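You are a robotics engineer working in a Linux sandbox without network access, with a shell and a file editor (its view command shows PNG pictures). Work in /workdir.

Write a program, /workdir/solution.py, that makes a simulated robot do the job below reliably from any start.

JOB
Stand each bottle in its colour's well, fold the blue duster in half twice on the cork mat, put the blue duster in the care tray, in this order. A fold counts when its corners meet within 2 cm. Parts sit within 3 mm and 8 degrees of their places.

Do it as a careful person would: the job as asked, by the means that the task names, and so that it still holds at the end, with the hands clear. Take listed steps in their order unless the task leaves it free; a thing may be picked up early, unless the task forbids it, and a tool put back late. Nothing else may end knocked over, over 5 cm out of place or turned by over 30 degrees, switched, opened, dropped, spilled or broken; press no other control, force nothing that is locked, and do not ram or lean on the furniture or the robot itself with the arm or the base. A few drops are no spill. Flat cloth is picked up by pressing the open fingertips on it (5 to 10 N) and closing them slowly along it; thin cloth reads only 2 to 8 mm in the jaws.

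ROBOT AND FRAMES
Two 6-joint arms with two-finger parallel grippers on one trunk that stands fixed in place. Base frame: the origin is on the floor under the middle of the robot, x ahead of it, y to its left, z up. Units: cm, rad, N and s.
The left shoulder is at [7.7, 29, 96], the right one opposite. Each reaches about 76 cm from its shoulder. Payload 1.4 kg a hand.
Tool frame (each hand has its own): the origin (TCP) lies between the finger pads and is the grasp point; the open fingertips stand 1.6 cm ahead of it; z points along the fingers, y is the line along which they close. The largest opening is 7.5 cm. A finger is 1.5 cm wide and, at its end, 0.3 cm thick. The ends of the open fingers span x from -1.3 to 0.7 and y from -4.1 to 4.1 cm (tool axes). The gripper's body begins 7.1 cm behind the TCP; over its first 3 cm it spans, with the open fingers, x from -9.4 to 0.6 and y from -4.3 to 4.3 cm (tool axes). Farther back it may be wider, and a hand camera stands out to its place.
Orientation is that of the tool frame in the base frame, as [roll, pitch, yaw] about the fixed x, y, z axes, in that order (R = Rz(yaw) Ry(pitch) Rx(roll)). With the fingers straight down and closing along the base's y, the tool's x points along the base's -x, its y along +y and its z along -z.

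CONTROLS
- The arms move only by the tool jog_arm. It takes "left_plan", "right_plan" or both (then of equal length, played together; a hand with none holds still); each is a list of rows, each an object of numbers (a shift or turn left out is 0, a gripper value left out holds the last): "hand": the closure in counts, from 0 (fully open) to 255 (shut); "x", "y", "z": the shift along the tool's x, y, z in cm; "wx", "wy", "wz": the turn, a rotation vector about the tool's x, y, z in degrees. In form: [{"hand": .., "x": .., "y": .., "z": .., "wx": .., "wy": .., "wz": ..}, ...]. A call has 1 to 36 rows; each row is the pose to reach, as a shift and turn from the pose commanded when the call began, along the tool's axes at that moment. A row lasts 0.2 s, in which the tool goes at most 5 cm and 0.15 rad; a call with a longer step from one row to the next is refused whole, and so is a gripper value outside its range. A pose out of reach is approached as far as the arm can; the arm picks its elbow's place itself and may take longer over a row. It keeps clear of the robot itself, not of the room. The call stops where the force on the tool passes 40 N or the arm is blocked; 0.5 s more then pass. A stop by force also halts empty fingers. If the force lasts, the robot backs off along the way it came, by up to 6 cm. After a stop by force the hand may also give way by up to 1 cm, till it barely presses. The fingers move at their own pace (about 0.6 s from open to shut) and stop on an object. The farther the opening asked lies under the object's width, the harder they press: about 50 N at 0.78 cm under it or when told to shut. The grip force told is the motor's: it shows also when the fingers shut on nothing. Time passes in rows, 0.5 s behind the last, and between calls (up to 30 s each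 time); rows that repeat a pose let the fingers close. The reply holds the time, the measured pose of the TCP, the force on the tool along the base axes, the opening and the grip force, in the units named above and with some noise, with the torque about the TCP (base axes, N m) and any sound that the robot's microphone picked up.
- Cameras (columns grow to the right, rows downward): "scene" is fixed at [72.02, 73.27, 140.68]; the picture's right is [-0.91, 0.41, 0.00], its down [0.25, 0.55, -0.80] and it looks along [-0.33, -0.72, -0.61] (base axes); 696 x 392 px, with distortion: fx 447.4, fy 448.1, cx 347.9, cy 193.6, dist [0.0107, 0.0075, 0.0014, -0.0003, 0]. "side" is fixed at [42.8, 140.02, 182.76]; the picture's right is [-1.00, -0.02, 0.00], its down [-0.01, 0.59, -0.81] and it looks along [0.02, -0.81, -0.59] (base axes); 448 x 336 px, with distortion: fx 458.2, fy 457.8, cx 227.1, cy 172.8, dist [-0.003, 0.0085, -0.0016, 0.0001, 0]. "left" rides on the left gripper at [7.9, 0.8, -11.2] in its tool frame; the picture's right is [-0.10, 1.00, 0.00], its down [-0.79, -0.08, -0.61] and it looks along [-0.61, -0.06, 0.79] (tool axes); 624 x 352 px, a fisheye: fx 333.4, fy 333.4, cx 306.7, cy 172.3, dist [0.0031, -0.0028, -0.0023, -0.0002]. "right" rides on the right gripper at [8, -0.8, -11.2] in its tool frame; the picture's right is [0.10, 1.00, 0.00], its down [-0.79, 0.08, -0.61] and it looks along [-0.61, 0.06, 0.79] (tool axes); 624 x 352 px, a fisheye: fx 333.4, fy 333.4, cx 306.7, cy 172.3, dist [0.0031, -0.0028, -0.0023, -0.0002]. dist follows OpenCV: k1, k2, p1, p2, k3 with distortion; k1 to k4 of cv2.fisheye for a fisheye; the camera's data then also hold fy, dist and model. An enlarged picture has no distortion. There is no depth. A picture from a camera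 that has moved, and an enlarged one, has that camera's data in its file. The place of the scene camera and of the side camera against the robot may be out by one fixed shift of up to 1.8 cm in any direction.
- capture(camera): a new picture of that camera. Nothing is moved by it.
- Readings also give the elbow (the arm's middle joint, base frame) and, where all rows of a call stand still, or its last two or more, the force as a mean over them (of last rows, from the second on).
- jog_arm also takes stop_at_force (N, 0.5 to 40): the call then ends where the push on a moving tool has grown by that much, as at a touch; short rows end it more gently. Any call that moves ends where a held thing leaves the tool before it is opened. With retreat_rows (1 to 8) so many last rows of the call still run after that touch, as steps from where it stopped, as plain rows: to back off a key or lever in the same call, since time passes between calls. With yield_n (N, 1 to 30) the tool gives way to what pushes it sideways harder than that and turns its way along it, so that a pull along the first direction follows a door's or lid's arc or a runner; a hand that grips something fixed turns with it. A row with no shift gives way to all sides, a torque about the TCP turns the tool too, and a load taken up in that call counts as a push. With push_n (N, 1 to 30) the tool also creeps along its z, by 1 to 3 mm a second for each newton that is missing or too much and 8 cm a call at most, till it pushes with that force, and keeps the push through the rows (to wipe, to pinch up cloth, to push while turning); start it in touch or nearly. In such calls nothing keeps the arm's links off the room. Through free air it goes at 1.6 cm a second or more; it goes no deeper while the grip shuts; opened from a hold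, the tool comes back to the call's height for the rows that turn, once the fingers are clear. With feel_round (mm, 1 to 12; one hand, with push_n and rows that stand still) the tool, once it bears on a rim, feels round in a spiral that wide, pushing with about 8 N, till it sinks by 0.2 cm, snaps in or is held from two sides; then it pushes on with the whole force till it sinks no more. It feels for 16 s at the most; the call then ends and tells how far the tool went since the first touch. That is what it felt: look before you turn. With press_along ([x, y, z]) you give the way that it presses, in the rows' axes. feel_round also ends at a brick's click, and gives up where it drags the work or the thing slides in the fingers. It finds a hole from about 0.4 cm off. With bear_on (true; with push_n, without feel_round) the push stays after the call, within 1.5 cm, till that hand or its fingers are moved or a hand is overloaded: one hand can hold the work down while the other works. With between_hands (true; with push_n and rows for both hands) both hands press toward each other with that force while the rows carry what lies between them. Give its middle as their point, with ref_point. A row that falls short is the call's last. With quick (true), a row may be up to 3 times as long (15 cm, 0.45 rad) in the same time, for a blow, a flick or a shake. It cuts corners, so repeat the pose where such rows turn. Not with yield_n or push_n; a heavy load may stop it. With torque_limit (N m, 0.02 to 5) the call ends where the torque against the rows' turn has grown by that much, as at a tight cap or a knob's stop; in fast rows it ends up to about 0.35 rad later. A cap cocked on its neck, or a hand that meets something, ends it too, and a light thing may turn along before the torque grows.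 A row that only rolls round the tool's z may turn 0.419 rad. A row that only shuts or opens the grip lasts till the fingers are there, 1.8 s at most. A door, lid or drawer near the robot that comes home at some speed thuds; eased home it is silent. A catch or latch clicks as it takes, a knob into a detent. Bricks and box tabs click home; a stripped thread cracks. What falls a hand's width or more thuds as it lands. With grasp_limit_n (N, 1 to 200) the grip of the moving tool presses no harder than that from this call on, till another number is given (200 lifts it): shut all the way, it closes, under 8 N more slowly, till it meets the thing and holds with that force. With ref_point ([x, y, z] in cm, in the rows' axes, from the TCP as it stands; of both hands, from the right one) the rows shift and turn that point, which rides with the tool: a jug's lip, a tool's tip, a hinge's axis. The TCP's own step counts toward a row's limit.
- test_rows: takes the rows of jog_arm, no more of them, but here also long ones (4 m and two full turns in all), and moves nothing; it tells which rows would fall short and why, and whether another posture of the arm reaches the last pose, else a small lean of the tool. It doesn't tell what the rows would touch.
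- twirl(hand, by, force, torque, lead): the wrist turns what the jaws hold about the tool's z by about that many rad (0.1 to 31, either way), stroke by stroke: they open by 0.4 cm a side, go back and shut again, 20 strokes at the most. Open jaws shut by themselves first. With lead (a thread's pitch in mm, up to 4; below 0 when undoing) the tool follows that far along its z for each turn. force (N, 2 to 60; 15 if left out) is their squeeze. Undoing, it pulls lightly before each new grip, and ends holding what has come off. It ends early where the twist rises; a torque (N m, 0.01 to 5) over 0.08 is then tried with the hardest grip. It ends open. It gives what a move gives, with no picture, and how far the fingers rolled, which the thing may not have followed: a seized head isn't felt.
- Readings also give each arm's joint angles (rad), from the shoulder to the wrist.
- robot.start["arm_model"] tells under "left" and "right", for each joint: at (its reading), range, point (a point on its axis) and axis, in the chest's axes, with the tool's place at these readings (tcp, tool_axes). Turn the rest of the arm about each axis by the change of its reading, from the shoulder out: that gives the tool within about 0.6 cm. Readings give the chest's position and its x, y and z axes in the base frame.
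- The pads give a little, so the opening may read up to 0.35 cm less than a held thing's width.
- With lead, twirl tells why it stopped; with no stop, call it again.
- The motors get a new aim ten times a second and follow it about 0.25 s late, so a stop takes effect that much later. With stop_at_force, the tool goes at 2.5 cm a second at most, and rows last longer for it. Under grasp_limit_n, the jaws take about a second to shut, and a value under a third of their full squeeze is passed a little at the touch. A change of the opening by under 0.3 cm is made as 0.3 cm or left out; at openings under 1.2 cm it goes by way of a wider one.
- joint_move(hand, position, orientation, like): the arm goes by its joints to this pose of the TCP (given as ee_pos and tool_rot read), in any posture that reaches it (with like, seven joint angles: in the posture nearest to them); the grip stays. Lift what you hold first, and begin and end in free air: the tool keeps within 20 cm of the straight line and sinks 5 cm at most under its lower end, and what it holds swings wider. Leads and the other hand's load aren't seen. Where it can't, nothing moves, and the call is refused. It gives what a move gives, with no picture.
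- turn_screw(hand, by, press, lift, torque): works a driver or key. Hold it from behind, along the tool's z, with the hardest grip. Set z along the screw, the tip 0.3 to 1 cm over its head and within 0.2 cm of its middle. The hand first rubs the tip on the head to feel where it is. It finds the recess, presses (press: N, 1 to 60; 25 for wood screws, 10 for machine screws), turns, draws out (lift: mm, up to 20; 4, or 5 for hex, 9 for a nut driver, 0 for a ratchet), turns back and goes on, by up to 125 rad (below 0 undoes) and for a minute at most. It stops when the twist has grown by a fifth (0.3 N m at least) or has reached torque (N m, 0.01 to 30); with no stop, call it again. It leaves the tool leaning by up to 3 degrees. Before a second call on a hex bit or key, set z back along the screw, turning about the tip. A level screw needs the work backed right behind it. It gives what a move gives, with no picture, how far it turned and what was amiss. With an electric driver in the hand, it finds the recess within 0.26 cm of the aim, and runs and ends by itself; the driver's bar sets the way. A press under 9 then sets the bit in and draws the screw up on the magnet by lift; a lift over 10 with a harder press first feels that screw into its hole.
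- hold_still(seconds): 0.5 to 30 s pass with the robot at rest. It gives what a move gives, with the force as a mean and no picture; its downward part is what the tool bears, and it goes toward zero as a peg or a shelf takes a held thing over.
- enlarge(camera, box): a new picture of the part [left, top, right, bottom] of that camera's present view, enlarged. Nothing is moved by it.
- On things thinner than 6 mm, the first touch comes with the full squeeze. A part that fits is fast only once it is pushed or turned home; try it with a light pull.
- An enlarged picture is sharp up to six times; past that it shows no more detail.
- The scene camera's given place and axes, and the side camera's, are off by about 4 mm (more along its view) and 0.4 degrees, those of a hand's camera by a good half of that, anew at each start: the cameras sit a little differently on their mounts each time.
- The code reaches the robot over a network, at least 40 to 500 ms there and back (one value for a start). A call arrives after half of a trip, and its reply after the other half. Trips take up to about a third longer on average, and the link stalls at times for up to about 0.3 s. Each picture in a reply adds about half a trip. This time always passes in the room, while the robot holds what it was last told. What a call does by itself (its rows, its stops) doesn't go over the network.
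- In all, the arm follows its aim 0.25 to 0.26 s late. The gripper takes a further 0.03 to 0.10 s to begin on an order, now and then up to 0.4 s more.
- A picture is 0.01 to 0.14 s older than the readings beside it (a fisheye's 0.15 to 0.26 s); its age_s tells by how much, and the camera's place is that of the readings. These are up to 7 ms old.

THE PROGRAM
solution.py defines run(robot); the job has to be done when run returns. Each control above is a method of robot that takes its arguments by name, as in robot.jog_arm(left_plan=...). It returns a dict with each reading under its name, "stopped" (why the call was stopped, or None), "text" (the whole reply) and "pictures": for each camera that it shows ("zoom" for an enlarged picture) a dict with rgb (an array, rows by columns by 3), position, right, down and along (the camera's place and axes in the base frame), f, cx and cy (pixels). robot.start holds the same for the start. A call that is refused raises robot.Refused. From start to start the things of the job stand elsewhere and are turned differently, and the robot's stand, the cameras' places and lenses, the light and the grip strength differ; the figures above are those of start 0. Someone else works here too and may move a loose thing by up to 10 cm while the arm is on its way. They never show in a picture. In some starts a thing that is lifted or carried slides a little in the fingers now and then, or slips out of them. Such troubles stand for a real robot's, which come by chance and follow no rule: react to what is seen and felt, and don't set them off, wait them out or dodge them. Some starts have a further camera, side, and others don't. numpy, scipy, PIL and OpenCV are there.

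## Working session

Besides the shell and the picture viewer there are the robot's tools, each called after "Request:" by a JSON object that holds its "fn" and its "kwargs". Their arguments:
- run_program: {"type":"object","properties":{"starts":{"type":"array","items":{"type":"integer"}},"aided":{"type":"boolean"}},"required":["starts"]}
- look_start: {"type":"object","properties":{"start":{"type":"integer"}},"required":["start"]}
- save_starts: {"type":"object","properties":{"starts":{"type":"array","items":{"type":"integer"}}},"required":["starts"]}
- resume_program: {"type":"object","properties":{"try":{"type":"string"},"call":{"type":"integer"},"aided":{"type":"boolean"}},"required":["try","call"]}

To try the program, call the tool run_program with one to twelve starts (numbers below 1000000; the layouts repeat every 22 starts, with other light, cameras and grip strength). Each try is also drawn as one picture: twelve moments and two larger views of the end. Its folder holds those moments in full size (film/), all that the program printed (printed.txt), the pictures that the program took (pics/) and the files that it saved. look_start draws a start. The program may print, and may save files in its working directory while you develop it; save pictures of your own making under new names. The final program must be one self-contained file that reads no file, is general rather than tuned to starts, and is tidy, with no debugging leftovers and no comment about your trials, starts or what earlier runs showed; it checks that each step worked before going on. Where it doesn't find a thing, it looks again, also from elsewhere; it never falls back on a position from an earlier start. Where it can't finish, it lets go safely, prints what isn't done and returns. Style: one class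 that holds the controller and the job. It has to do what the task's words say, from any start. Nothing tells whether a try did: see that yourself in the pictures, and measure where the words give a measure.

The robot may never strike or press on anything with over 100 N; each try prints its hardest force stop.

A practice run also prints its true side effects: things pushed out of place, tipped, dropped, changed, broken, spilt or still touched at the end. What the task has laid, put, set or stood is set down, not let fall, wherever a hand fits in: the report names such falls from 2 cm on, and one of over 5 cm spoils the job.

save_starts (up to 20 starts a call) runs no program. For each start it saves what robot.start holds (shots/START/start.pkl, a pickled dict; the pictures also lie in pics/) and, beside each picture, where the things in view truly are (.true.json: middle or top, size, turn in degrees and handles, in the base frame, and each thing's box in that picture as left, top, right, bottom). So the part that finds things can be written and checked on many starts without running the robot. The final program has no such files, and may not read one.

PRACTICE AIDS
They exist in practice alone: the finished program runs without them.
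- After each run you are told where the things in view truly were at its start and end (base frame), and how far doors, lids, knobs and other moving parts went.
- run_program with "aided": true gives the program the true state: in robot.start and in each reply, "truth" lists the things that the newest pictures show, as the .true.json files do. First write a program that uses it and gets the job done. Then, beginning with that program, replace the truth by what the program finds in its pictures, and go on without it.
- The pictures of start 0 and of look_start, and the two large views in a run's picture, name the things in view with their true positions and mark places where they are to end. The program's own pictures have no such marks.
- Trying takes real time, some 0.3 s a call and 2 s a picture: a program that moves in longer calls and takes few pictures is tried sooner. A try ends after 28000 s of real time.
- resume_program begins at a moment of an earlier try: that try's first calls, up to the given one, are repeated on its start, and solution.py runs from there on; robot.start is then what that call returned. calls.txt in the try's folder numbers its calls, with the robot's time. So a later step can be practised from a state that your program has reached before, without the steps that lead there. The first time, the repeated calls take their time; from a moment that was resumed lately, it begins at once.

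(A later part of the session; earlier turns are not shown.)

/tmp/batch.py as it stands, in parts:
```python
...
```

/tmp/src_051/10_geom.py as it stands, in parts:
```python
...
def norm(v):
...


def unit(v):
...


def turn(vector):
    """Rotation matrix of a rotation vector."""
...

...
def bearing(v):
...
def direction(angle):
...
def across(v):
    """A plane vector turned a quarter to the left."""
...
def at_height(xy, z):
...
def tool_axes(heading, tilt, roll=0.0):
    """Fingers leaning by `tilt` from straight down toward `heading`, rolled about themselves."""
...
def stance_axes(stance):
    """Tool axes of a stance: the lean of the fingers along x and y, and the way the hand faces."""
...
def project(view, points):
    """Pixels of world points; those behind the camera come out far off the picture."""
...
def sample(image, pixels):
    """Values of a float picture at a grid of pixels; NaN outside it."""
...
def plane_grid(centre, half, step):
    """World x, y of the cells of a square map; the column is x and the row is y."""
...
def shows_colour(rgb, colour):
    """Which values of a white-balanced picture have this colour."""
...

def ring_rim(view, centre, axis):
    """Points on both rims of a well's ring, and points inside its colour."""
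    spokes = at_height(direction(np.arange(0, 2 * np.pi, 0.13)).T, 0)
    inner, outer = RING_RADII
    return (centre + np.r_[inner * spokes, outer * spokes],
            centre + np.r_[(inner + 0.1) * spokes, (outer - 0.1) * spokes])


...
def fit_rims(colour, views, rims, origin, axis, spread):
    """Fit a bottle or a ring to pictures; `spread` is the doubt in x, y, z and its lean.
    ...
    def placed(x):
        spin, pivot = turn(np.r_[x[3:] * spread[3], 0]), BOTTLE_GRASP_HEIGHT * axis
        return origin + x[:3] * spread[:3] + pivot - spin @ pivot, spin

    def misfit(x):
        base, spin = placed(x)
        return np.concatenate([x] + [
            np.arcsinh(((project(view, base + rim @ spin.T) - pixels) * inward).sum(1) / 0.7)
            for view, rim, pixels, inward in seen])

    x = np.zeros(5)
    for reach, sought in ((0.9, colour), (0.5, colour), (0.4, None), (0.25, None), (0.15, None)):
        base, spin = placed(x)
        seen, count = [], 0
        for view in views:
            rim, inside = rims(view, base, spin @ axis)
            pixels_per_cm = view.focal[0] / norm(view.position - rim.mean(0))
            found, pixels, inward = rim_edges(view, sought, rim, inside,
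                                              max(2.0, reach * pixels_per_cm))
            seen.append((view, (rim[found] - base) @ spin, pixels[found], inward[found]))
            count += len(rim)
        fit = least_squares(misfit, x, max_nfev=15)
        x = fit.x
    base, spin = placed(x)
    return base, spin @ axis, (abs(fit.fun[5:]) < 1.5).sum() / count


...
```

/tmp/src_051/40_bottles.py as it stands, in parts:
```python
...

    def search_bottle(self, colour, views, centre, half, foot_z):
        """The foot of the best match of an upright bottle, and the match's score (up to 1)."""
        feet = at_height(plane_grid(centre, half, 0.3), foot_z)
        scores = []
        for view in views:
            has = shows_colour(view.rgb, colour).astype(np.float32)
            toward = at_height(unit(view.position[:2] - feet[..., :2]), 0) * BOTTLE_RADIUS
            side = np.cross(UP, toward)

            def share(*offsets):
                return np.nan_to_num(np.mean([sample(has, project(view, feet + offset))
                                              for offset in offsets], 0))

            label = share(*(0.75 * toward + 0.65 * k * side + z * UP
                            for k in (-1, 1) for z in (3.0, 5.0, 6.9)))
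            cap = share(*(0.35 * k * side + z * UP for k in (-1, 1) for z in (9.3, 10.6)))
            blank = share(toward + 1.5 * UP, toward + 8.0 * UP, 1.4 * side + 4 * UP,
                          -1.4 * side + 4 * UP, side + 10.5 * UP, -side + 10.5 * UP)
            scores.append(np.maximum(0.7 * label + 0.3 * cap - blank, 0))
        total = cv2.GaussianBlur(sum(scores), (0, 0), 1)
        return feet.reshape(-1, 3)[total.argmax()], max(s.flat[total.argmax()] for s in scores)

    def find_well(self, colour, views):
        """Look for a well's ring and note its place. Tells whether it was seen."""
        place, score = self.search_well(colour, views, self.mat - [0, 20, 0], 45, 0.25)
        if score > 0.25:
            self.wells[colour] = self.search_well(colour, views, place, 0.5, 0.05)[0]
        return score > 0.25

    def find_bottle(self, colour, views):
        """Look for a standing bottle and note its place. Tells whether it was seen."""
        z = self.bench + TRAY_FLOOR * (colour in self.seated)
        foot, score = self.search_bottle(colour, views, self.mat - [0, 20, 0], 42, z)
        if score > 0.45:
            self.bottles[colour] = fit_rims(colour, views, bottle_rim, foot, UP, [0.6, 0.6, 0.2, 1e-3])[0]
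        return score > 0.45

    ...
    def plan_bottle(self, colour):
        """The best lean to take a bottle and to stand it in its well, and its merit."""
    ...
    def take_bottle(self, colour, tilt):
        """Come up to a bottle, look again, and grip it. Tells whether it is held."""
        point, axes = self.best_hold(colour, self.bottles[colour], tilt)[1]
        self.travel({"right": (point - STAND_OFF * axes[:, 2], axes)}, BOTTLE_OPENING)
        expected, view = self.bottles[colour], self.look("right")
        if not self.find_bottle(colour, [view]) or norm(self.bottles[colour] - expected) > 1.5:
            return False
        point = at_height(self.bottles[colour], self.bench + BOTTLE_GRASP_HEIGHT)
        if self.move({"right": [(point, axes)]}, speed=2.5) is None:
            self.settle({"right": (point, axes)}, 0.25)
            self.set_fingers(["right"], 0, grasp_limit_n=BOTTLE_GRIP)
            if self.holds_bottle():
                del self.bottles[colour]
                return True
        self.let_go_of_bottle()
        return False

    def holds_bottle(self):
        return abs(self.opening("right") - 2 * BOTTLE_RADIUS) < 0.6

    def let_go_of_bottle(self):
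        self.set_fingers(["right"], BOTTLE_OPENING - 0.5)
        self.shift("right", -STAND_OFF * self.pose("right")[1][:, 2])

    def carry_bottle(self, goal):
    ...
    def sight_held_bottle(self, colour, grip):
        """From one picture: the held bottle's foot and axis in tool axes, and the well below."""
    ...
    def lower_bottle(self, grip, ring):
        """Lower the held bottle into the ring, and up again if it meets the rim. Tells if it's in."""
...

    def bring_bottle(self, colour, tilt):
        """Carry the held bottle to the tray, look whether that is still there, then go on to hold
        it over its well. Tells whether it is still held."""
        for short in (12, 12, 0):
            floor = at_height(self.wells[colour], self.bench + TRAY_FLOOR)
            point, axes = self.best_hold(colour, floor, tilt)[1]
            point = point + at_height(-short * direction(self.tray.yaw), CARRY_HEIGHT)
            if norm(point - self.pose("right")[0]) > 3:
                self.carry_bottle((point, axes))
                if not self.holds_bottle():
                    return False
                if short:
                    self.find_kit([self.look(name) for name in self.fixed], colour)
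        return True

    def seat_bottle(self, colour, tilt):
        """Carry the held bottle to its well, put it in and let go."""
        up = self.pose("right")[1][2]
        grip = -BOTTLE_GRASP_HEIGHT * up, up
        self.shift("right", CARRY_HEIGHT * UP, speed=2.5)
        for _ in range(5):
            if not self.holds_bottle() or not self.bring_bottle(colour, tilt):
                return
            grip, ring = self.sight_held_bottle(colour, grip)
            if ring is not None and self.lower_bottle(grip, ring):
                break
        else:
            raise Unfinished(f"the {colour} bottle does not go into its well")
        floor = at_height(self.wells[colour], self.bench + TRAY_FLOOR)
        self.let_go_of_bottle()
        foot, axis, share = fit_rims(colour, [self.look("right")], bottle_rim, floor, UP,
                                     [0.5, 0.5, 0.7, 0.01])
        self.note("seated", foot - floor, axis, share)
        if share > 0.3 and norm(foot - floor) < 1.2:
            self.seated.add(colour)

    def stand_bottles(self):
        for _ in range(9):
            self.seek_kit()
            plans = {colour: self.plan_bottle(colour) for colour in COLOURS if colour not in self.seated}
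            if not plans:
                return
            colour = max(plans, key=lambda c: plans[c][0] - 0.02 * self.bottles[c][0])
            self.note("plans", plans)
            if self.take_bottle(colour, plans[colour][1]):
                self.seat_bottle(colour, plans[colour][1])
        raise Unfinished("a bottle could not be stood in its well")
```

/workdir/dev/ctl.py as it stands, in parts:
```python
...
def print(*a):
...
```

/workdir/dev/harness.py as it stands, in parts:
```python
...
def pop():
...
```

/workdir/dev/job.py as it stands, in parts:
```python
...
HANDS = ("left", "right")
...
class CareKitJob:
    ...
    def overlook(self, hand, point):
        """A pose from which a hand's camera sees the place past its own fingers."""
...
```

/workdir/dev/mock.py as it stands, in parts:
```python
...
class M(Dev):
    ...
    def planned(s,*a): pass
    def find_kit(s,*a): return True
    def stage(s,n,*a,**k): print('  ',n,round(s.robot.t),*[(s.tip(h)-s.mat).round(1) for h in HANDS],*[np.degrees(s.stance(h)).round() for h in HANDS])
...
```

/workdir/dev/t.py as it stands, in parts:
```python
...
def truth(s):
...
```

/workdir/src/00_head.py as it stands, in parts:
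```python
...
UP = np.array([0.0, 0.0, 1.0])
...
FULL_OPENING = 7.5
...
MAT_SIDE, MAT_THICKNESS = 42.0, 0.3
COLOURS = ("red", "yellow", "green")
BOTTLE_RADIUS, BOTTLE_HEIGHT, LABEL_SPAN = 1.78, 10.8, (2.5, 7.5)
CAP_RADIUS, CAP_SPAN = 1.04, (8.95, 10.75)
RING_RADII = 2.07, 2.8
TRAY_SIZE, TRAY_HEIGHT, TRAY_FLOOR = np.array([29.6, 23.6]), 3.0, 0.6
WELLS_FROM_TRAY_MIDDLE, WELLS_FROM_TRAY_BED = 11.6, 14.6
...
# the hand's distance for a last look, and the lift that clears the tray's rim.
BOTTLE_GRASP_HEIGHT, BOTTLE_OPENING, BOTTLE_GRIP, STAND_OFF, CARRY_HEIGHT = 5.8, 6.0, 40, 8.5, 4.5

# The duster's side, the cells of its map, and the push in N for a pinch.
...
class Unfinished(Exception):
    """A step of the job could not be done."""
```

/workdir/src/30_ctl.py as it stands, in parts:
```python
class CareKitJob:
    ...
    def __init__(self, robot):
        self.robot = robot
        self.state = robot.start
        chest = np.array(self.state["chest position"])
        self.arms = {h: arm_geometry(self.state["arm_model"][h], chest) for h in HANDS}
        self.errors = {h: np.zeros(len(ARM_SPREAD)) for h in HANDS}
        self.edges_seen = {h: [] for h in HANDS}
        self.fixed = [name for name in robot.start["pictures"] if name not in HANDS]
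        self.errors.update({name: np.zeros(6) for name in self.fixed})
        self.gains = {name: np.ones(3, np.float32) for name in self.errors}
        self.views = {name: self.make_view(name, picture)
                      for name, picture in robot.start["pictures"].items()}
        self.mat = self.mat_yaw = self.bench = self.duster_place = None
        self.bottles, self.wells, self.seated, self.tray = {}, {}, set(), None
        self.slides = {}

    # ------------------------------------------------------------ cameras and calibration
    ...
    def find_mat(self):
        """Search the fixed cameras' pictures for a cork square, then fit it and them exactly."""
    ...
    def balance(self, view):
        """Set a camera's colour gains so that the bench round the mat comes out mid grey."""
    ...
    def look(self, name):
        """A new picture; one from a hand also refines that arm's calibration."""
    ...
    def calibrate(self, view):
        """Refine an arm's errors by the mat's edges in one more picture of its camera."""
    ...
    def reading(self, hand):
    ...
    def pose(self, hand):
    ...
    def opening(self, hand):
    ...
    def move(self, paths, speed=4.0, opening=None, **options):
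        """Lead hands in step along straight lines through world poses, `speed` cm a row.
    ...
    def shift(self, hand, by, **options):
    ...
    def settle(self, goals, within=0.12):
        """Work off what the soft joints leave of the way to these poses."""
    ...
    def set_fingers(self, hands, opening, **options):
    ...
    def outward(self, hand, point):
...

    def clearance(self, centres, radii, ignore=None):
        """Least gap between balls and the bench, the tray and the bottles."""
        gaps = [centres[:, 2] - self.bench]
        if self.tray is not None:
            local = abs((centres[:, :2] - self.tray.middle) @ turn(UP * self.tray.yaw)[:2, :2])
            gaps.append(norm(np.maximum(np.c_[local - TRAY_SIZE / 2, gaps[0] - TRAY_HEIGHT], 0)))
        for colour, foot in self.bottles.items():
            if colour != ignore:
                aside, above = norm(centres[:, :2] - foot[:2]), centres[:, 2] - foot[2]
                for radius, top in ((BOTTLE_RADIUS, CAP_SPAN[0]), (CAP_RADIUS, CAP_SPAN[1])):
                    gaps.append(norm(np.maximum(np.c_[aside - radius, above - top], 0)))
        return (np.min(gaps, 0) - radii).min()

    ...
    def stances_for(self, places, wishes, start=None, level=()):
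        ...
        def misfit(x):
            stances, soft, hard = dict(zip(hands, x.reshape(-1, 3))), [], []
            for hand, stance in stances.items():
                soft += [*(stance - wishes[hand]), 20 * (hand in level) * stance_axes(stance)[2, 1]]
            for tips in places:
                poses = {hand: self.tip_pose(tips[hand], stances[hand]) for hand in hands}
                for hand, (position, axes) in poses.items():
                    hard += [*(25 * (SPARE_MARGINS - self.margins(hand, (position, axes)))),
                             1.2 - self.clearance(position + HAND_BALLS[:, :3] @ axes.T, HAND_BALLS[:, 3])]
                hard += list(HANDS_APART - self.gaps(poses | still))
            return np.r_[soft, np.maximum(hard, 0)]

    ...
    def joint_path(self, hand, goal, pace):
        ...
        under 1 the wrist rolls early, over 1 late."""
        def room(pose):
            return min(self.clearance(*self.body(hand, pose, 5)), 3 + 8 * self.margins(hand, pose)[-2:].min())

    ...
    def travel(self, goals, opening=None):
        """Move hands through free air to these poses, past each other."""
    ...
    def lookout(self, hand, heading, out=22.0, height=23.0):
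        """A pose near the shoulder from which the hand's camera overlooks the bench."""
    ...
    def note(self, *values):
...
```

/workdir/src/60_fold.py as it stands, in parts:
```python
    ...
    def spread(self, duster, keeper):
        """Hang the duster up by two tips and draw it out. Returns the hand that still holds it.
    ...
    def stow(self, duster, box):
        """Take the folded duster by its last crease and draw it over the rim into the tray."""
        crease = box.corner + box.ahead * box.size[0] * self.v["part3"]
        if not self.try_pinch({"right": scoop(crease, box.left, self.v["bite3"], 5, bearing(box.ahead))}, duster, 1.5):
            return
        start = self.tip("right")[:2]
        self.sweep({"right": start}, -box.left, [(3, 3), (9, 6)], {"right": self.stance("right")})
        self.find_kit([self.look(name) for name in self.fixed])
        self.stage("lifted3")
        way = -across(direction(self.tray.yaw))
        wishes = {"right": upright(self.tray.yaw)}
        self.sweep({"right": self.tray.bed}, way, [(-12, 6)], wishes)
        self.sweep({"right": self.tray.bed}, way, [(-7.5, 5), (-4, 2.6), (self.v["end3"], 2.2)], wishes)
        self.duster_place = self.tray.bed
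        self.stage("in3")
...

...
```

```bash
cd /workdir; grep -v "capture" runs/051_start2/log.txt | cut -c1-200 | tail -62; python -c "
import cv2,glob
print(sorted(glob.glob('runs/051_start2/*.png')))"
```

```text
  #12 t15.0 jog_arm n=1  r [39.06, -3.48, 79.91] F[-1.1, -0.3, -0.2] w6.0
  #13 t16.6 jog_arm n=1 {'grasp_limit_n': 40} r [38.98, -3.51, 79.72] F[-0.2, -0.6, 0.0] w3.48
  #14 t17.5 jog_arm n=2  r [38.69, -3.79, 83.72] F[-1.4, -0.6, -1.5] w3.48
  #15 t19.1 jog_arm n=5  r [46.67, -11.89, 85.31] F[-0.4, 0.2, -0.5] w3.48
  #18 t21.4 jog_arm n=5  r [58.47, -11.97, 85.3] F[-2.4, -0.7, -1.5] w3.48
held [ 2.7  -0.11  4.77] [0.02 0.   1.  ] 0.76 ring [ 57.75 -12.65  76.72] [0.17 0.12 0.04] 0.55
  #20 t23.2 jog_arm n=2  r [58.87, -12.11, 84.17] F[-1.5, -0.1, -0.6] w3.48
step 1.40 [ 0.03 -0.03  1.5 ]
  #21 t24.2 jog_arm n=2  r [58.96, -12.09, 83.42] F[1.5, 0.7, -0.5] w3.48
step 0.70 [ 0.12 -0.01  0.75]
  #22 t25.4 jog_arm n=3  r [58.8, -12.09, 81.57] F[0.5, 0.0, -0.6] w3.48
step -1.00 [-0.08 -0.02 -1.08]
  #23 t26.6 jog_arm n=3  r [58.91, -12.03, 80.32] F[-0.8, -1.4, 1.4] w3.48
step -2.50 [ 0.01  0.03 -2.32]
  #24 t27.5 jog_arm n=1  r [59.09, -12.01, 80.18] F[0.2, 0.0, -0.3] w5.47
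  #25 t28.7 jog_arm n=3  r [55.66, -13.27, 87.7] F[-0.3, 0.0, 0.1] w5.47
seated [0.2  0.1  0.12] [-0. -0.  1.] 0.85
plans {red: (1.50, 0.45), yellow: (1.10, 0.85)}
  #29 t32.8 jog_arm n=4  r [47.47, -5.42, 88.21] F[1.1, 0.4, 0.9] w5.97
  #31 t35.0 jog_arm n=4  r [50.49, -3.26, 79.95] F[0.2, -0.4, -0.1] w5.97
  #32 t36.6 jog_arm n=1 {'grasp_limit_n': 40} r [50.5, -3.23, 79.94] F[0.2, 0.3, 0.9] w3.5
  #33 t37.6 jog_arm n=2  r [50.15, -3.43, 83.51] F[-1.2, -0.5, -2.0] w3.5
  #34 t40.2 jog_arm n=10  r [46.73, -27.25, 84.87] F[0.4, 0.5, -1.2] w3.5
  #37 t42.6 jog_arm n=5  r [58.4, -27.64, 85.46] F[-1.5, -0.2, -2.4] w3.5
held [ 2.19 -0.08  5.09] [-0.02 -0.01  1.  ] 0.85 ring [ 57.65 -27.36  76.65] [ 0.12  0.26 -0.03] 0.54
  #39 t44.7 jog_arm n=3  r [58.32, -27.45, 84.29] F[0.2, -0.6, -0.9] w3.5
step 1.40 [ 0.07 -0.15  1.67]
  #40 t45.7 jog_arm n=2  r [58.24, -27.36, 83.32] F[-1.0, 0.0, -0.1] w3.5
step 0.70 [-0.02 -0.06  0.71]
  #41 t46.8 jog_arm n=3  r [58.25, -27.13, 81.41] F[-1.3, -0.1, -0.6] w3.5
step -1.00 [-0.03  0.14 -1.18]
  #42 t47.8 jog_arm n=2  r [58.27, -27.19, 80.37] F[-1.4, 0.2, 1.6] w3.5
step -2.50 [ 0.02  0.1  -2.21]
  #43 t48.8 jog_arm n=1  r [58.43, -27.22, 80.38] F[-1.0, -0.5, 0.5] w5.49
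  #44 t50.0 jog_arm n=3  r [54.74, -27.56, 87.65] F[1.7, 0.9, 0.8] w5.49
seated [0.15 0.2  0.12] [-0. -0.  1.] 0.88
plans {yellow: (0.31, 0.95)}
  #48 t54.5 jog_arm n=8  r [60.9, -4.24, 85.86] F[-0.9, -0.6, 0.6] w5.99
  #50 t57.0 jog_arm n=4  r [68.12, -2.44, 80.82] F[-2.2, -1.8, -0.6] w5.99
  #51 t57.7 jog_arm n=1  r [67.87, -2.63, 80.25] F[0.1, 0.1, 0.3] w5.99
  #52 t58.5 jog_arm n=1  r [67.77, -2.78, 80.15] F[-0.8, 0.9, -1.5] w5.99
  #53 t59.4 jog_arm n=1  r [68.05, -2.59, 80.87] F[2.2, 0.8, -0.7] w5.99
  #54 t60.2 jog_arm n=1  r [67.96, -2.61, 80.61] F[0.7, 0.9, 0.1] w5.99
  #55 t61.9 jog_arm n=1 {'grasp_limit_n': 40} r [68.04, -2.63, 80.99] F[3.0, 1.3, -0.3] w3.51
  #56 t62.9 jog_arm n=2  r [67.52, -2.94, 84.03] F[-0.5, 0.1, -1.4] w3.51
  #57 t65.9 jog_arm n=12  r [46.39, -19.96, 85.23] F[1.4, -0.1, -0.9] w3.51
  #60 t68.2 jog_arm n=5  r [58.23, -19.95, 85.91] F[-1.8, -0.1, -1.6] w3.51
held [ 5.22 -0.18  3.07] [ 0.05 -0.01  1.  ] 0.86 ring [ 57.61 -19.94  76.72] [-0.02  0.28  0.04] 0.05
  #62 t70.8 jog_arm n=5  r [46.32, -20.17, 84.97] F[0.2, -0.1, -1.9] w3.51
  #65 t73.1 jog_arm n=5  r [58.21, -20.0, 85.86] F[-1.6, -1.2, -0.8] w3.51
held [ 5.18 -0.16  3.09] [ 0.05 -0.    1.  ] 0.86 ring [ 57.36 -19.32  76.68] [-0.27  0.9  -0.  ] 0.04
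  #67 t75.6 jog_arm n=5  r [46.5, -20.25, 84.9] F[1.6, 0.0, -0.5] w3.51
  #70 t78.0 jog_arm n=5  r [58.3, -19.88, 85.93] F[-1.7, -0.3, -1.1] w3.51
held [ 5.17 -0.18  3.11] [ 0.05 -0.01  1.  ] 0.85 ring [ 57.44 -19.41  76.7 ] [-0.19  0.81  0.01] 0.03
  #72 t80.6 jog_arm n=5  r [46.54, -20.2, 84.77] F[1.3, 0.2, -2.1] w3.51
  #75 t83.1 jog_arm n=5  r [58.21, -19.87, 85.97] F[-0.6, 0.1, -0.7] w3.51
held [ 5.22 -0.2   3.05] [ 0.04 -0.01  1.  ] 0.84 ring [ 57.45 -19.64  76.51] [-0.19  0.58 -0.18] 0.03
  #77 t85.6 jog_arm n=5  r [46.52, -20.28, 84.86] F[0.7, 0.8, -0.8] w3.51
  #80 t88.0 jog_arm n=5  r [58.4, -20.07, 85.96] F[-2.1, 0.1, -0.3] w3.51
held [ 5.15 -0.13  3.17] [ 0.04 -0.01  1.  ] 0.84 ring [ 57.66 -19.94  76.65] [ 0.03  0.28 -0.04] 0.03
BOTTLES the yellow bottle does not go into its well
END ok 88.00 180.60
['runs/051_start2/film.png']
```

```bash
cd /workdir; grep -h "^held" runs/018*/log.txt runs/051*/log.txt | python -c "
import sys,re,numpy as np
rows=[]
for l in sys.stdin:
    v=[float(x) for x in re.findall(r'-?\d+\.?\d*',l)]
    if len(v)>=14: rows.append((np.degrees(np.arctan2(v[0],v[2])),v[6],v[10],v[11],v[12],v[13]))
for r in sorted(rows): print(np.round(r,2))
"; grep -v "capture" runs/051_start21/log.txt | cut -c1-220 | sed -n '/#5[0-9] /,$p' | head -50; grep -v "capture" runs/018_start15/log.txt | cut -c1-200 | tail -40
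```

```text
[ 0.82  0.24 -0.2   0.49  0.23  0.19]
[ 5.85  0.26 -0.19  0.3   0.12  0.17]
[9.94 0.92 0.04 0.35 0.18 0.61]
[14.38  0.83  0.    0.22  0.06  0.62]
[15.05  0.53  0.11  0.04  0.11  0.63]
[17.21  0.83  0.15  0.39  0.09  0.6 ]
[17.42  0.87  0.09  0.05  0.11  0.65]
[ 2.3e+01  8.7e-01 -1.2e-01  1.0e-02  1.1e-01  6.4e-01]
[23.28  0.85  0.12  0.26 -0.03  0.54]
[23.67  0.84  0.21  0.7  -0.05  0.61]
[24.74  0.85 -0.14 -0.55  0.11  0.43]
[ 2.566e+01  8.000e-01  1.600e-01  1.400e-01 -2.000e-02  5.700e-01]
[ 2.577e+01  7.900e-01  1.100e-01 -2.000e-02  7.000e-02  5.800e-01]
[25.82  0.86  0.05  0.35 -0.03  0.58]
[25.92  0.8   0.17  0.09  0.03  0.62]
[26.2   0.93  0.16  0.18 -0.05  0.56]
[26.33  0.95  0.39 -0.36  0.07  0.6 ]
[26.47  0.83  0.19  0.12 -0.1   0.45]
[26.47  0.83  0.13  0.13  0.    0.56]
[26.61  0.9  -0.15 -0.08  0.    0.46]
[26.7   0.84  0.07  0.45  0.08  0.58]
[27.    0.84  0.1   0.16 -0.06  0.53]
[2.702e+01 8.800e-01 2.000e-02 4.000e-02 5.000e-02 5.700e-01]
[27.02  0.83  0.2   0.06 -0.04  0.55]
[27.07  0.84  0.18  0.21  0.11  0.54]
[27.22  0.79  0.25  0.4   0.14  0.65]
[27.5   0.87  0.12 -0.07  0.24  0.6 ]
[27.57  0.84  0.03 -0.14  0.06  0.54]
[27.74  0.91  0.11  0.11  0.03  0.58]
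[27.85  0.84  0.21  0.2   0.03  0.57]
[27.91  0.88 -0.2  -0.26  0.12  0.53]
[2.792e+01 7.800e-01 9.000e-02 1.100e-01 1.000e-02 5.400e-01]
[28.22  0.87  0.16  0.3  -0.17  0.54]
[28.44  0.76  0.16  0.17 -0.09  0.49]
[ 2.873e+01  8.800e-01  2.500e-01 -1.000e-02 -4.000e-02  5.400e-01]
[29.21  0.8  -0.05  0.25  0.11  0.5 ]
[29.5   0.88 -0.22 -0.08 -0.    0.49]
[29.51  0.76  0.17  0.12  0.04  0.55]
[29.51  0.79  0.04  0.06  0.09  0.55]
[29.93  0.84 -0.13  0.14 -0.15  0.52]
[30.01  0.78  0.09  0.07  0.15  0.54]
[3.006e+01 7.800e-01 1.600e-01 4.000e-02 3.000e-02 5.200e-01]
[30.75  0.72  0.17 -0.36  0.21  0.46]
[31.55  0.86  0.27  0.3   0.08  0.52]
[31.95  0.88  0.    0.15  0.11  0.56]
[ 3.259e+01  8.600e-01  1.400e-01 -1.000e-02  6.000e-02  3.900e-01]
[32.64  0.35  4.19 -5.34  0.24  0.94]
[32.97  0.77  0.32  0.47 -0.12  0.35]
[33.41  0.81  0.09  0.63 -0.09  0.36]
[33.89  0.77  0.05  0.11 -0.    0.4 ]
[3.418e+01 8.300e-01 2.000e-01 7.000e-02 2.000e-02 4.700e-01]
[3.46e+01 7.60e-01 2.60e-01 9.00e-02 1.00e-02 5.60e-01]
[35.13  0.78  0.28  0.43 -0.09  0.39]
[39.49  0.91 -0.05  0.18  0.11  0.26]
[40.28  0.86  0.34  0.15  0.07  0.35]
[ 4.048e+01  8.500e-01  3.500e-01  1.400e-01 -4.000e-02  3.600e-01]
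[4.105e+01 9.000e-01 1.300e-01 0.000e+00 4.000e-02 3.900e-01]
[ 4.549e+01  9.000e-01 -2.000e-02  3.000e-02  1.900e-01  1.600e-01]
[46.55  0.37  0.22 -7.32  0.96  0.17]
[ 5.351e+01  3.500e-01  4.290e+00  5.130e+00 -5.000e-02  1.300e-01]
[ 5.488e+01  4.100e-01 -2.000e-02  3.000e-01  1.900e-01  2.800e-01]
[ 5.839e+01  8.400e-01  3.000e-02  2.800e-01 -4.000e-02  3.000e-02]
[ 5.897e+01  8.500e-01 -1.900e-01  8.100e-01  1.000e-02  3.000e-02]
[ 5.918e+01  8.600e-01 -2.700e-01  9.000e-01 -0.000e+00  4.000e-02]
[ 5.954e+01  8.600e-01 -2.000e-02  2.800e-01  4.000e-02  5.000e-02]
[ 5.97e+01  8.40e-01 -1.90e-01  5.80e-01 -1.80e-01  3.00e-02]
[ 6.783e+01  3.600e-01  3.050e+00  5.210e+00 -1.000e-02  1.200e-01]
  #51 t62.6 jog_arm n=2  r [63.81, -42.19, 84.11] F[1.2, -1.1, -0.8] w3.51
step 1.40 [-0.11 -0.08  1.39]
  #52 t63.5 jog_arm n=1  r [63.84, -42.03, 83.18] F[0.0, 0.0, 0.2] w3.51
step 0.70 [-0.06  0.08  0.46]
  #53 t64.7 jog_arm n=3  r [63.74, -42.03, 81.76] F[0.5, -0.7, -1.7] w3.51
step -1.00 [-0.12  0.07 -0.96]
  #54 t66.0 jog_arm n=3  r [63.81, -42.11, 80.54] F[-0.6, -0.6, 0.8] w3.51
step -2.50 [-0.06 -0.   -2.18]
  #55 t67.0 jog_arm n=1  r [64.27, -42.19, 80.71] F[-0.2, -0.3, -0.4] w5.51
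  #56 t68.3 jog_arm n=3  r [60.17, -41.22, 87.72] F[-0.8, 0.0, 0.4] w5.51
seated [ 0.36  0.4  -0.08] [-0.    0.01  1.  ] 0.80
plans {yellow: (0.87, 0.55)}
  #60 t73.3 jog_arm n=8  r [52.36, -19.59, 87.62] F[0.4, -0.3, 0.5] w5.99
  #62 t75.8 jog_arm n=4  r [56.61, -18.53, 79.56] F[-0.2, -0.2, 0.3] w5.99
  #63 t76.7 jog_arm n=1  r [57.0, -18.5, 79.78] F[0.7, 0.1, -0.3] w5.99
  #64 t78.4 jog_arm n=1 {'grasp_limit_n': 40} r [57.01, -18.5, 79.78] F[-0.6, 0.5, 0.4] w3.48
  #65 t79.4 jog_arm n=2  r [56.7, -18.61, 83.31] F[0.6, 0.9, -1.4] w3.48
  #66 t82.1 jog_arm n=7  r [51.99, -34.67, 85.64] F[1.1, 0.5, 0.2] w0.0 STOP stopped in row 7 (right hand): the held thing left the tool; the commanded pose is now the measured one
plans {yellow: (0.99, 0.55)}
  #69 t86.0 jog_arm n=8  r [52.47, -19.49, 87.12] F[-2.3, -0.5, -0.5] w6.05
  #73 t90.7 jog_arm n=8  r [27.25, -22.78, 96.82] F[0.5, -0.2, 0.2] w7.51
plans {yellow: (1.00, 0.55)}
  #77 t96.0 jog_arm n=8  r [46.99, -32.99, 87.15] F[-0.8, -0.2, 0.4] w5.99
plans {yellow: (0.98, 0.55)}
  #81 t100.2 jog_arm n=2  r [47.06, -32.97, 86.48] F[-0.2, 0.8, 0.5] w5.99
plans {yellow: (0.97, 0.55)}
  #85 t104.5 jog_arm n=2  r [47.21, -32.86, 86.66] F[-1.5, 0.3, -0.4] w5.99
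plans {yellow: (0.96, 0.55)}
  #89 t108.7 jog_arm n=2  r [47.15, -32.63, 86.65] F[-0.6, 0.5, 0.1] w5.99
plans {yellow: (1.00, 0.55)}
  #93 t113.0 jog_arm n=2  r [47.17, -32.75, 86.98] F[-0.1, 0.8, -0.4] w5.99
BOTTLES a bottle could not be stood in its well
END ok 113.00 228.65
  #52 t66.1 jog_arm n=8  r [49.26, -40.78, 84.39] F[-2.0, 0.8, 0.1] w3.46
step 1.40 [-1.3   3.15 -0.38]
  #53 t67.1 jog_arm n=2  r [50.13, -41.09, 89.84] F[2.0, 0.1, -0.9] w3.46
  #54 t69.0 jog_arm n=6  r [38.73, -38.92, 85.33] F[-0.4, -0.4, -1.3] w3.46
  #57 t71.0 jog_arm n=2  r [42.75, -40.54, 85.25] F[-1.8, 0.5, -0.8] w3.46
  #60 t73.7 jog_arm n=5  r [53.16, -41.33, 84.93] F[-4.5, -0.4, 0.5] w3.44
held [ 5.46 -0.06  3.84] [ 0.64 -0.12  0.76] 0.41 ring [ 53.95 -40.49  76.51] [-0.02  0.3   0.19] 0.28
  #62 t76.0 jog_arm n=5  r [54.76, -40.68, 84.74] F[-1.4, -1.4, 0.5] w3.46
step 1.40 [ 0.7  -0.4   0.55]
  #63 t77.0 jog_arm n=2  r [54.71, -40.28, 84.82] F[0.5, -0.4, -1.6] w3.44
step 0.30 [0.78 0.09 0.64]
  #64 t77.9 jog_arm n=1  r [54.25, -40.05, 84.61] F[1.4, -0.6, -1.2] w3.44
step 0.30 [0.17 0.42 0.43]
  #65 t78.8 jog_arm n=1  r [54.16, -40.39, 84.57] F[0.7, 0.1, -1.3] w3.44
step 0.30 [0.06 0.02 0.38]
  #66 t79.8 jog_arm n=2  r [54.34, -40.34, 83.96] F[-1.8, 0.1, 1.7] w3.44
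step -1.00 [ 0.3   0.   -0.22]
  #67 t80.9 jog_arm n=2  r [54.53, -40.52, 83.68] F[-0.6, 0.6, 2.3] w3.44
step -1.00 [ 0.56 -0.21 -0.5 ]
  #68 t81.7 jog_arm n=1  r [53.88, -40.28, 85.51] F[-0.5, -0.2, -1.2] w3.44
  #69 t83.4 jog_arm n=5  r [42.73, -41.09, 85.67] F[1.3, 0.2, -0.4] w3.44
  #72 t86.0 jog_arm n=5  r [54.6, -40.48, 85.73] F[-2.1, -0.5, -1.1] w3.44
held [ 5.53 -0.71  4.09] [ 0.68 -0.05  0.73] 0.35 ring [ 58.26 -35.71  76.27] [ 4.29  5.13 -0.05] 0.13
  #74 t88.3 jog_arm n=5  r [42.8, -41.11, 84.98] F[1.8, -1.0, -1.0] w3.44
  #77 t91.1 jog_arm n=5  r [54.84, -40.8, 85.63] F[0.9, 0.6, -1.1] w3.44
held [ 6.7  -0.5   2.73] [ 0.72 -0.08  0.69] 0.36 ring [ 57.02 -35.62  76.31] [ 3.05  5.21 -0.01] 0.12
Traceback (most recent call last):
  File "/workdir/dev/harness.py", line 81, in guarded
    try: f(); job.note('END ok',job.robot.t,time.time()-t)
         ~^^
  File "solution.py", line 6, in f
    j.get_bearings(); j.stand_bottles(); j.save()
                      ~~~~~~~~~~~~~~~^^
  File "/workdir/dev/job.py", line 1027, in stand_bottles
    self.seat_bottle(colour, plans[colour][1])
    ~~~~~~~~~~~~~~~~^^^^^^^^^^^^^^^^^^^^^^^^^^
  File "/workdir/dev/job.py", line 1009, in seat_bottle
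    raise Unfinished(f"the {colour} bottle does not go into its well")
job.Unfinished: the green bottle does not go into its well
```

```bash
cd /workdir; python - <<'E'
p='src/10_geom.py'; s=open(p).read()
s=s.replace("spin, pivot = turn(np.r_[x[3:] * spread[3], 0]), BOTTLE_GRASP_HEIGHT * axis","spin, pivot = turn(x[3:] * spread[3]), BOTTLE_GRASP_HEIGHT * axis")
s=s.replace("    x = np.zeros(5)\n","    x = np.zeros(6)\n").replace("(abs(fit.fun[5:]) < 1.5)","(abs(fit.fun[6:]) < 1.5)")
s=s.replace('''def ring_rim(''','''def match_bottle(colour, views, feet, axis):
    """Among a grid of feet, the one where a bottle with this axis matches the pictures best, and
    its score in each of them (up to 1)."""
    scores = []
    for view in views:
        has, offset = shows_colour(view.rgb, colour).astype(np.float32), view.position - feet
        toward = unit(offset - (offset @ axis)[..., None] * axis) * BOTTLE_RADIUS
        side = np.cross(axis, toward)

        def share(*offsets):
            return np.nan_to_num(np.mean([sample(has, project(view, feet + offset)) for offset in offsets], 0))

        label = share(*(0.75 * toward + 0.65 * k * side + z * axis for k in (-1, 1) for z in (3.0, 5.0, 6.9)))
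        cap = share(*(0.35 * k * side + z * axis for k in (-1, 1) for z in (9.3, 10.6)))
        blank = share(toward + 1.5 * axis, toward + 8.0 * axis,
                      *(k * side + z * axis for k, z in ((1.4, 4), (-1.4, 4), (1, 10.5), (-1, 10.5))))
        scores.append(np.maximum(0.7 * label + 0.3 * cap - blank, 0))
    best = cv2.GaussianBlur(sum(scores), (0, 0), 1).argmax()
    return feet.reshape(-1, 3)[best], np.array([score.flat[best] for score in scores])


def ring_rim(''')
open(p,'w').write(s)

p='src/30_ctl.py'; s=open(p).read()
s=s.replace('''        self.slides = {}
''','''        self.dropped, self.lying = set(), {}
''')
s=s.replace('''                soft += [*(stance - wishes[hand]), 20 * (hand in level) * stance_axes(stance)[2, 1]]''','''                soft += [*(stance - wishes[hand]) * [1, 1, 1 + (hand in level)],
                         20 * (hand in level) * stance_axes(stance)[2, 1]]''')
s=s.replace('''    def clearance(self''','''    def ground(self, place):
        """The point under a place on the tray's floor, the mat or the bench."""
        if abs((place[:2] - self.mat[:2]) @ turn(UP * self.mat_yaw)[:2, :2]).max() < MAT_SIDE / 2:
            return at_height(place, self.mat[2])
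        local = abs((place[:2] - self.tray.middle) @ turn(UP * self.tray.yaw)[:2, :2])
        return at_height(place, self.bench + TRAY_FLOOR * (local < TRAY_SIZE / 2).all())

    def clearance(self''')
open(p,'w').write(s)

p='src/40_bottles.py'; s=open(p).read()
a=s.index('    def search_bottle'); b=s.index('    def find_well')
s=s[:a]+s[b:]
a=s.index('    def find_bottle'); b=s.index('    def room')
s=s[:a]+'''    def search_fallen(self, colour, views):
        """The foot and the axis of the best match of a lying bottle, and its scores."""
        grid = at_height(plane_grid(self.mat - [0, 20, 0], 45, 0.3), self.bench + 3)
        shares = sum(shows_colour(sample(view.rgb, project(view, grid)), colour) * 1.0 for view in views)
        label = self.ground(grid.reshape(-1, 3)[ndimage.uniform_filter(shares, 11).argmax()])
        matches = []
        for axis in at_height(direction(np.arange(0, 2 * np.pi, 0.15)).T, 0):
            feet = at_height(plane_grid(label - np.mean(LABEL_SPAN) * axis, 3, 0.3), label[2] + BOTTLE_RADIUS)
            matches.append((*match_bottle(colour, views, feet, axis), axis))
        return max(matches, key=lambda match: match[1].sum())

    def find_bottle(self, colour, views):
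        """Look for a bottle and note where it stands or lies. Tells whether it was seen."""
        feet = at_height(plane_grid(self.mat - [0, 20, 0], 42, 0.3), self.bench + TRAY_FLOOR / 2)
        foot, scores = match_bottle(colour, views, feet, UP)
        self.lying.pop(colour, None)
        if colour in self.dropped:
            end, lying_scores, axis = self.search_fallen(colour, views)
            self.note("fallen?", scores, lying_scores, foot, end, axis)
            if lying_scores.sum() > scores.sum() and lying_scores.max() > 0.45:
                end, axis, _ = fit_rims(colour, views, bottle_rim, end, axis, [0.6, 0.6, 0.2, 0.08])
                self.lying[colour] = end, unit(axis * [1, 1, 0])
                self.bottles.pop(colour, None)
                return True
        if scores.max() > 0.45:
            foot = at_height(foot, self.bench + TRAY_FLOOR) if colour in self.seated else self.ground(foot)
            self.bottles[colour] = fit_rims(colour, views, bottle_rim, foot, UP, [0.6, 0.6, 0.2, 1e-3])[0]
        return scores.max() > 0.45

    def find_tray(self, views):
        """Find the wells, by their rings or the bottles in them, and from these the tray.

        Tells whether all were seen."""
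        for colour in COLOURS:
            if not (self.find_bottle if colour in self.seated else self.find_well)(colour, views):
                return False
            if colour in self.seated:
                self.wells[colour] = at_height(self.bottles[colour], self.bench + TRAY_HEIGHT)
        rings = np.array(list(self.wells.values()))[:, :2]
        middle = rings.mean(0)
        if norm(rings - middle).max() > 9:
            return False
        away = across(np.linalg.svd(rings - middle)[2][0])
        away *= np.sign(away @ middle)
        self.tray = SimpleNamespace(middle=middle - WELLS_FROM_TRAY_MIDDLE * away,
                                    bed=middle - WELLS_FROM_TRAY_BED * away, yaw=bearing(away))
        return True

    def find_kit(self, views, held=None):
        """Find the tray and the bottles. Tells whether all were seen."""
        loose = [colour for colour in COLOURS if colour not in self.seated and colour != held]
        return self.find_tray(views) and all(self.find_bottle(colour, views) for colour in loose)

    def seek_kit(self):
        """Look for bottles and tray, from more and more places till all are found."""
        for heading in (None, 0.3, -0.1, 0.7):
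            if heading is not None:
                self.travel({"right": self.lookout("right", heading)}, FULL_OPENING)
            if norm(self.views["right"].tool[0] - self.reading("right")[0]) > 0.5:
                self.look("right")
            if self.find_kit([*map(self.look, self.fixed), self.views["right"]]):
                return
        raise Unfinished("a bottle or its well was not found")

'''+s[b:]
s=s.replace('''        if not self.find_bottle(colour, [view]) or norm(self.bottles[colour] - expected) > 1.5:
            return False
        point = at_height(self.bottles[colour], self.bench + BOTTLE_GRASP_HEIGHT)
''','''        self.find_bottle(colour, [view])
        found = self.bottles.get(colour, expected)
        if found is expected or norm(found - expected) > 1.5:
            self.stand_back(colour)
            return False
        point = self.ground(found) + BOTTLE_GRASP_HEIGHT * UP
''')
s=s.replace('''        self.let_go_of_bottle()
        return False

''','''        self.let_go_of_bottle()
        self.stand_back(colour)
        return False

    def stand_back(self, colour):
        """After a mishap with a bottle, go where the hand's camera overlooks the tray."""
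        self.dropped.add(colour)
        self.travel({"right": self.overlook("right", self.tray.middle)}, FULL_OPENING)

''')
s=s.replace('''    def bring_bottle(self, colour, tilt):
        """Carry the held bottle to the tray, look whether that is still there, then go on to hold
        it over its well. Tells whether it is still held."""
        for short in (12, 12, 0):
''','''    def bring_bottle(self, colour, tilt):
        """Carry the held bottle over the tray's floor, look whether the tray is still there, and
        unless the hand lies too flat go on over its well. Tells whether it is still held."""
        for short in (12, 12, 0)[:2 + (tilt < FLATTEST_HOLD)]:
''')
a=s.index('    def seat_bottle')
s=s[:a]+'''    def seat_bottle(self, colour, tilt):
        """Carry the held bottle to its well, put it in and let go. Where that fails, or the hand
        lies too flat to see the well, stand it on the tray's floor to be taken anew."""
        up = self.pose("right")[1][2]
        grip = -BOTTLE_GRASP_HEIGHT * up, up
        self.shift("right", CARRY_HEIGHT * UP, speed=2.5)
        for attempt in range(4):
            flat = tilt >= FLATTEST_HOLD or attempt == 3
            if not (self.holds_bottle() and self.bring_bottle(colour, tilt, flat)):
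                return self.stand_back(colour)
            grip, ring = self.sight_held_bottle(colour, grip)
            if flat:
                return self.set_bottle_down(colour, grip)
            if ring is not None and self.lower_bottle(grip, ring):
                break
        self.let_go_of_bottle()
        foot, axis, share = fit_rims(colour, [self.look("right")], bottle_rim,
                                     self.ground(ring), UP, [0.5, 0.5, 0.7, 0.01])
        self.note("seated", foot - self.ground(ring), axis, share)
        if share > 0.3 and norm(foot - self.ground(ring)) < 1.2:
            self.seated.add(colour)
            self.dropped.discard(colour)

    def set_bottle_down(self, colour, grip):
        position, axes = self.pose("right")
        floor = self.ground(position + axes @ grip[0])
        axes = turn(np.cross(axes @ grip[1], UP)) @ axes
        for height in (1.2, -0.2):
            self.move({"right": [(floor + height * UP - axes @ grip[0], axes)]}, speed=1.0)
        self.let_go_of_bottle()
        self.stand_back(colour)

    def hold_on_cap(self, colour):
        """The roomiest pose of the fingers round the cap of a lying bottle."""
        foot, axis = self.lying[colour]
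        cap, options = foot + CAP_MIDDLE * axis, []
        for tilt, aside, sign in itertools.product(np.arange(0, 0.95, 0.1), (0, 0.6, -0.6), (1, -1)):
            fingers = tool_axes(self.outward("right", cap) + aside, tilt)[:, 2]
            closing = sign * unit(np.cross(fingers, axis))
            axes = np.c_[np.cross(closing, fingers), closing, fingers]
            room = min(self.room((cap - back * fingers, axes), CAP_OPENING, None) for back in (3, STAND_OFF))
            options.append((room - tilt - 0.2 * abs(aside), (cap - 0.5 * fingers, axes)))
        return max(options, key=lambda option: option[0])[1]

    def raise_bottle(self, colour):
        """Take a fallen bottle by its cap, lay it in the tray and tip it up onto its foot."""
        point, axes = self.hold_on_cap(colour)
        self.travel({"right": (point - STAND_OFF * axes[:, 2], axes)}, BOTTLE_OPENING)
        if self.find_bottle(colour, [self.look("right")]) and colour in self.lying:
            foot, axis = self.lying[colour]
            cap = foot + CAP_MIDDLE * axis
            if norm(cap - point) < 2.5:
                for back in (3.0, 0.5):
                    self.move({"right": [(cap - back * axes[:, 2], axes)]}, 2.0, CAP_OPENING)
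                    self.settle({"right": (cap - back * axes[:, 2], axes)}, 0.25)
                self.set_fingers(["right"], 0, grasp_limit_n=BOTTLE_GRIP)
                if abs(self.opening("right") - 2 * CAP_RADIUS) < 0.6:
                    self.tip_bottle_up(axis)
                self.let_go_of_bottle(CAP_OPENING + 1)
        self.stand_back(colour)

    def tip_bottle_up(self, axis):
        """Carry a bottle that lies along this axis to the tray's floor. There, lift its cap in
        an arc about its foot, with a grip so light that it turns between the fingers."""
        start, axes = self.pose("right")
        closing = unit(axes[:, 1] - axis * (axes[:, 1] @ axis))
        frame = np.c_[axis, closing, np.cross(axis, closing)]
        ahead = at_height(direction(self.tray.yaw), 0)
        axis = ahead * np.sign(frame[2, 2])
        axes = np.c_[axis, np.cross(UP, ahead), np.cross(axis, np.cross(UP, ahead))] @ frame.T @ axes
        heel = self.ground(self.tray.bed) - 3 * axis

        def held_at(angle, short=0.0):
            along, over = (turn(np.cross(axis, UP) * angle) @ way for way in (axis, UP))
            return heel + (CAP_MIDDLE - short) * along + BOTTLE_RADIUS * over - 0.5 * axes[:, 2], axes

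        lift = (TRAY_HEIGHT + 1.5) * UP
        if not self.move({"right": [(start + lift, self.pose("right")[1]), (held_at(0)[0] + lift, axes),
                                    held_at(0.1)]}, speed=2.5):
            self.set_fingers(["right"], 0, grasp_limit_n=PIVOT_GRIP)
            self.move({"right": [held_at(angle, 0.3 * angle) for angle in np.linspace(0.2, np.pi / 2, 12)]},
                      speed=0.8)

    def stand_bottles(self):
        for _ in range(14):
            self.seek_kit()
            self.seated |= {colour for colour, foot in self.bottles.items()
                            if norm(foot[:2] - self.wells[colour][:2]) < 1.2}
            if len(self.seated) == len(COLOURS):
                return
            if self.lying:
                self.raise_bottle(next(iter(self.lying)))
                continue
            plans = {colour: self.plan_bottle(colour) for colour in COLOURS if colour not in self.seated}
            colour = max(plans, key=lambda c: plans[c][0] - 0.02 * self.bottles[c][0])
            self.note("plans", plans)
            if self.take_bottle(colour, plans[colour][1]):
                self.seat_bottle(colour, plans[colour][1])
        raise Unfinished("a bottle could not be stood in its well")
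'''
s=s.replace("def bring_bottle(self, colour, tilt):","def bring_bottle(self, colour, tilt, stop_short):").replace("unless the hand lies too flat go on over its well.","go on over its well or `stop_short`.").replace("for short in (12, 12, 0)[:2 + (tilt < FLATTEST_HOLD)]:","for short in (12, 12, 12 * stop_short):")
s=s.replace('''    def let_go_of_bottle(self):
        self.set_fingers(["right"], BOTTLE_OPENING - 0.5)''','''    def let_go_of_bottle(self, opening=BOTTLE_OPENING - 0.5):
        self.set_fingers(["right"], opening)''')
open(p,'w').write(s)
p='src/00_head.py'; s=open(p).read()
s=s.replace("CAP_RADIUS, CAP_SPAN = 1.04, (8.95, 10.75)","CAP_RADIUS, CAP_SPAN, CAP_MIDDLE = 1.04, (8.95, 10.75), 9.85")
s=s.replace("5.8, 6.0, 40, 8.5, 4.5\n","5.8, 6.0, 40, 8.5, 4.3\nFLATTEST_HOLD, CAP_OPENING, PIVOT_GRIP = 0.8, 3.2, 5\n")
open(p,'w').write(s)
p='src/60_fold.py'; s=open(p).read()
s=s.replace("self.find_kit([self.look(name) for name in self.fixed])","self.find_tray([self.look(name) for name in self.fixed])")
open(p,'w').write(s)
p='dev/mock.py'; s=open(p).read()
s=s.replace("def find_kit","def find_tray")
open(p,'w').write(s)
E
sh dev/build.sh; cat dev/chk.py | head -40
```

```text
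from maps import *
fs=sorted(glob.glob('/workdir/runs/016*/map*.pkl')); ims=[]
for f in fs[::2]:
    d=load_map(f); m=make_map(d['grid'],d['mask'],d['mask']&False,[])
    odds=corner_odds(m,np.array([1.,0]),[]); pr=next(pairs_to_spread(m,odds),None)
    d['spots']={} if pr is None else {'left':vars(pr[0]),'right':vars(pr[1])}
    def ex(d,im):
        for t,o in zip(m.tips,odds):
            cv2.circle(im,px(d,m.outline[t]),int(3+12*o),(0,255,255),1)
            c=square_corner(m,t)
            if c is not None: cv2.drawMarker(im,px(d,c),(255,0,0),0,20,2)
    ims.append(draw(d,0,extra=ex))
sheet(ims,cols=6,w=266)
```

```bash
cd /workdir/dev; cat > kit.py <<'E'
from t import *
class J(CareKitJob): pass
for s in map(int,sys.argv[1:]):
    j=J(SimpleNamespace(start=start(s))); j.find_mat()
    for h in HANDS: j.calibrate(j.views[h])
    for v in j.views.values(): j.balance(v)
    T=truth(s); off=j.mat-np.array(T['cork mat']['top']); j.dropped=set(COLOURS); sc=[]
    j.note=lambda *v: sc.append((round(v[1].sum(),2),round(v[2].sum(),2)))
    t=time.time(); ok=j.find_kit([j.views[n] for n in (*j.fixed,'right')])
    names={c:[n for n in T if c in n and 'bottle' in n] for c in COLOURS}
    print(s,ok,list(j.lying),[(j.bottles[c][:2]-off[:2]-np.array(T[names[c][0]]['centre'][:2])).round(2) if c in j.bottles and names[c] else None for c in COLOURS],[tuple(map(float,x)) for x in sc],'%.1f'%(time.time()-t))
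E
python kit.py 0 1 2 3 5 8 13 15 16 17 19 21; python -c "
from t import *
print([ (k,v) for k,v in truth(0).items() if 'bottle' in k][:1])"
```

```text
0 True [] [None, None, None] [(2.549999952316284, 1.649999976158142), (2.75, 1.6200000047683716), (2.880000114440918, 1.5399999618530273)] 4.8
1 True [] [None, None, None] [(2.759999990463257, 1.3600000143051147), (1.7599999904632568, 0.9399999976158142), (2.390000104904175, 1.2100000381469727)] 6.9
2 True [] [None, None, None] [(2.8299999237060547, 1.3300000429153442), (2.3499999046325684, 1.1699999570846558), (2.569999933242798, 1.1799999475479126)] 8.4
3 True [] [None, None, None] [(2.890000104904175, 1.4500000476837158), (2.0899999141693115, 1.1200000047683716), (2.200000047683716, 1.159999966621399)] 8.2
5 True [] [None, None, None] [(2.5399999618530273, 1.4299999475479126), (2.690000057220459, 1.399999976158142), (2.869999885559082, 1.3200000524520874)] 8.4
8 True [] [None, None, None] [(2.7699999809265137, 1.9500000476837158), (2.759999990463257, 1.809999942779541), (2.869999885559082, 1.8300000429153442)] 7.0
13 True [] [None, None, None] [(2.940000057220459, 1.2899999618530273), (1.8799999952316284, 1.1100000143051147), (2.8499999046325684, 1.5299999713897705)] 7.9
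15 True [] [None, None, None] [(1.7799999713897705, 1.0), (2.75, 1.3200000524520874), (2.3299999237060547, 1.159999966621399)] 8.6
16 True [] [None, None, None] [(2.7300000190734863, 1.1799999475479126), (2.6500000953674316, 1.2699999809265137), (2.700000047683716, 1.149999976158142)] 8.1
17 True [] [None, None, None] [(2.890000104904175, 1.4500000476837158), (2.559999942779541, 1.3600000143051147), (2.950000047683716, 1.4500000476837158)] 8.2
19 True [] [None, None, None] [(1.5399999618530273, 1.2599999904632568), (2.9200000762939453, 1.590000033378601), (2.75, 1.649999976158142)] 8.0
21 True [] [None, None, None] [(2.4000000953674316, 1.2699999809265137), (1.8200000524520874, 0.8600000143051147), (2.9600000381469727, 1.2999999523162842)] 8.6
[('polish bottle', {'name': 'polish bottle', 'centre': [60.3, -3.1, 79.4], 'size': [3.5, 3.5, 10.8], 'yaw': 21.0, 'tilt': 0, 'foot_top_z': [74.0, 84.8], 'box': [223, 244, 238, 299]})]
```

```bash
cd /workdir; cp /tmp/batch.py solution.py
```

```text
(no output)
```

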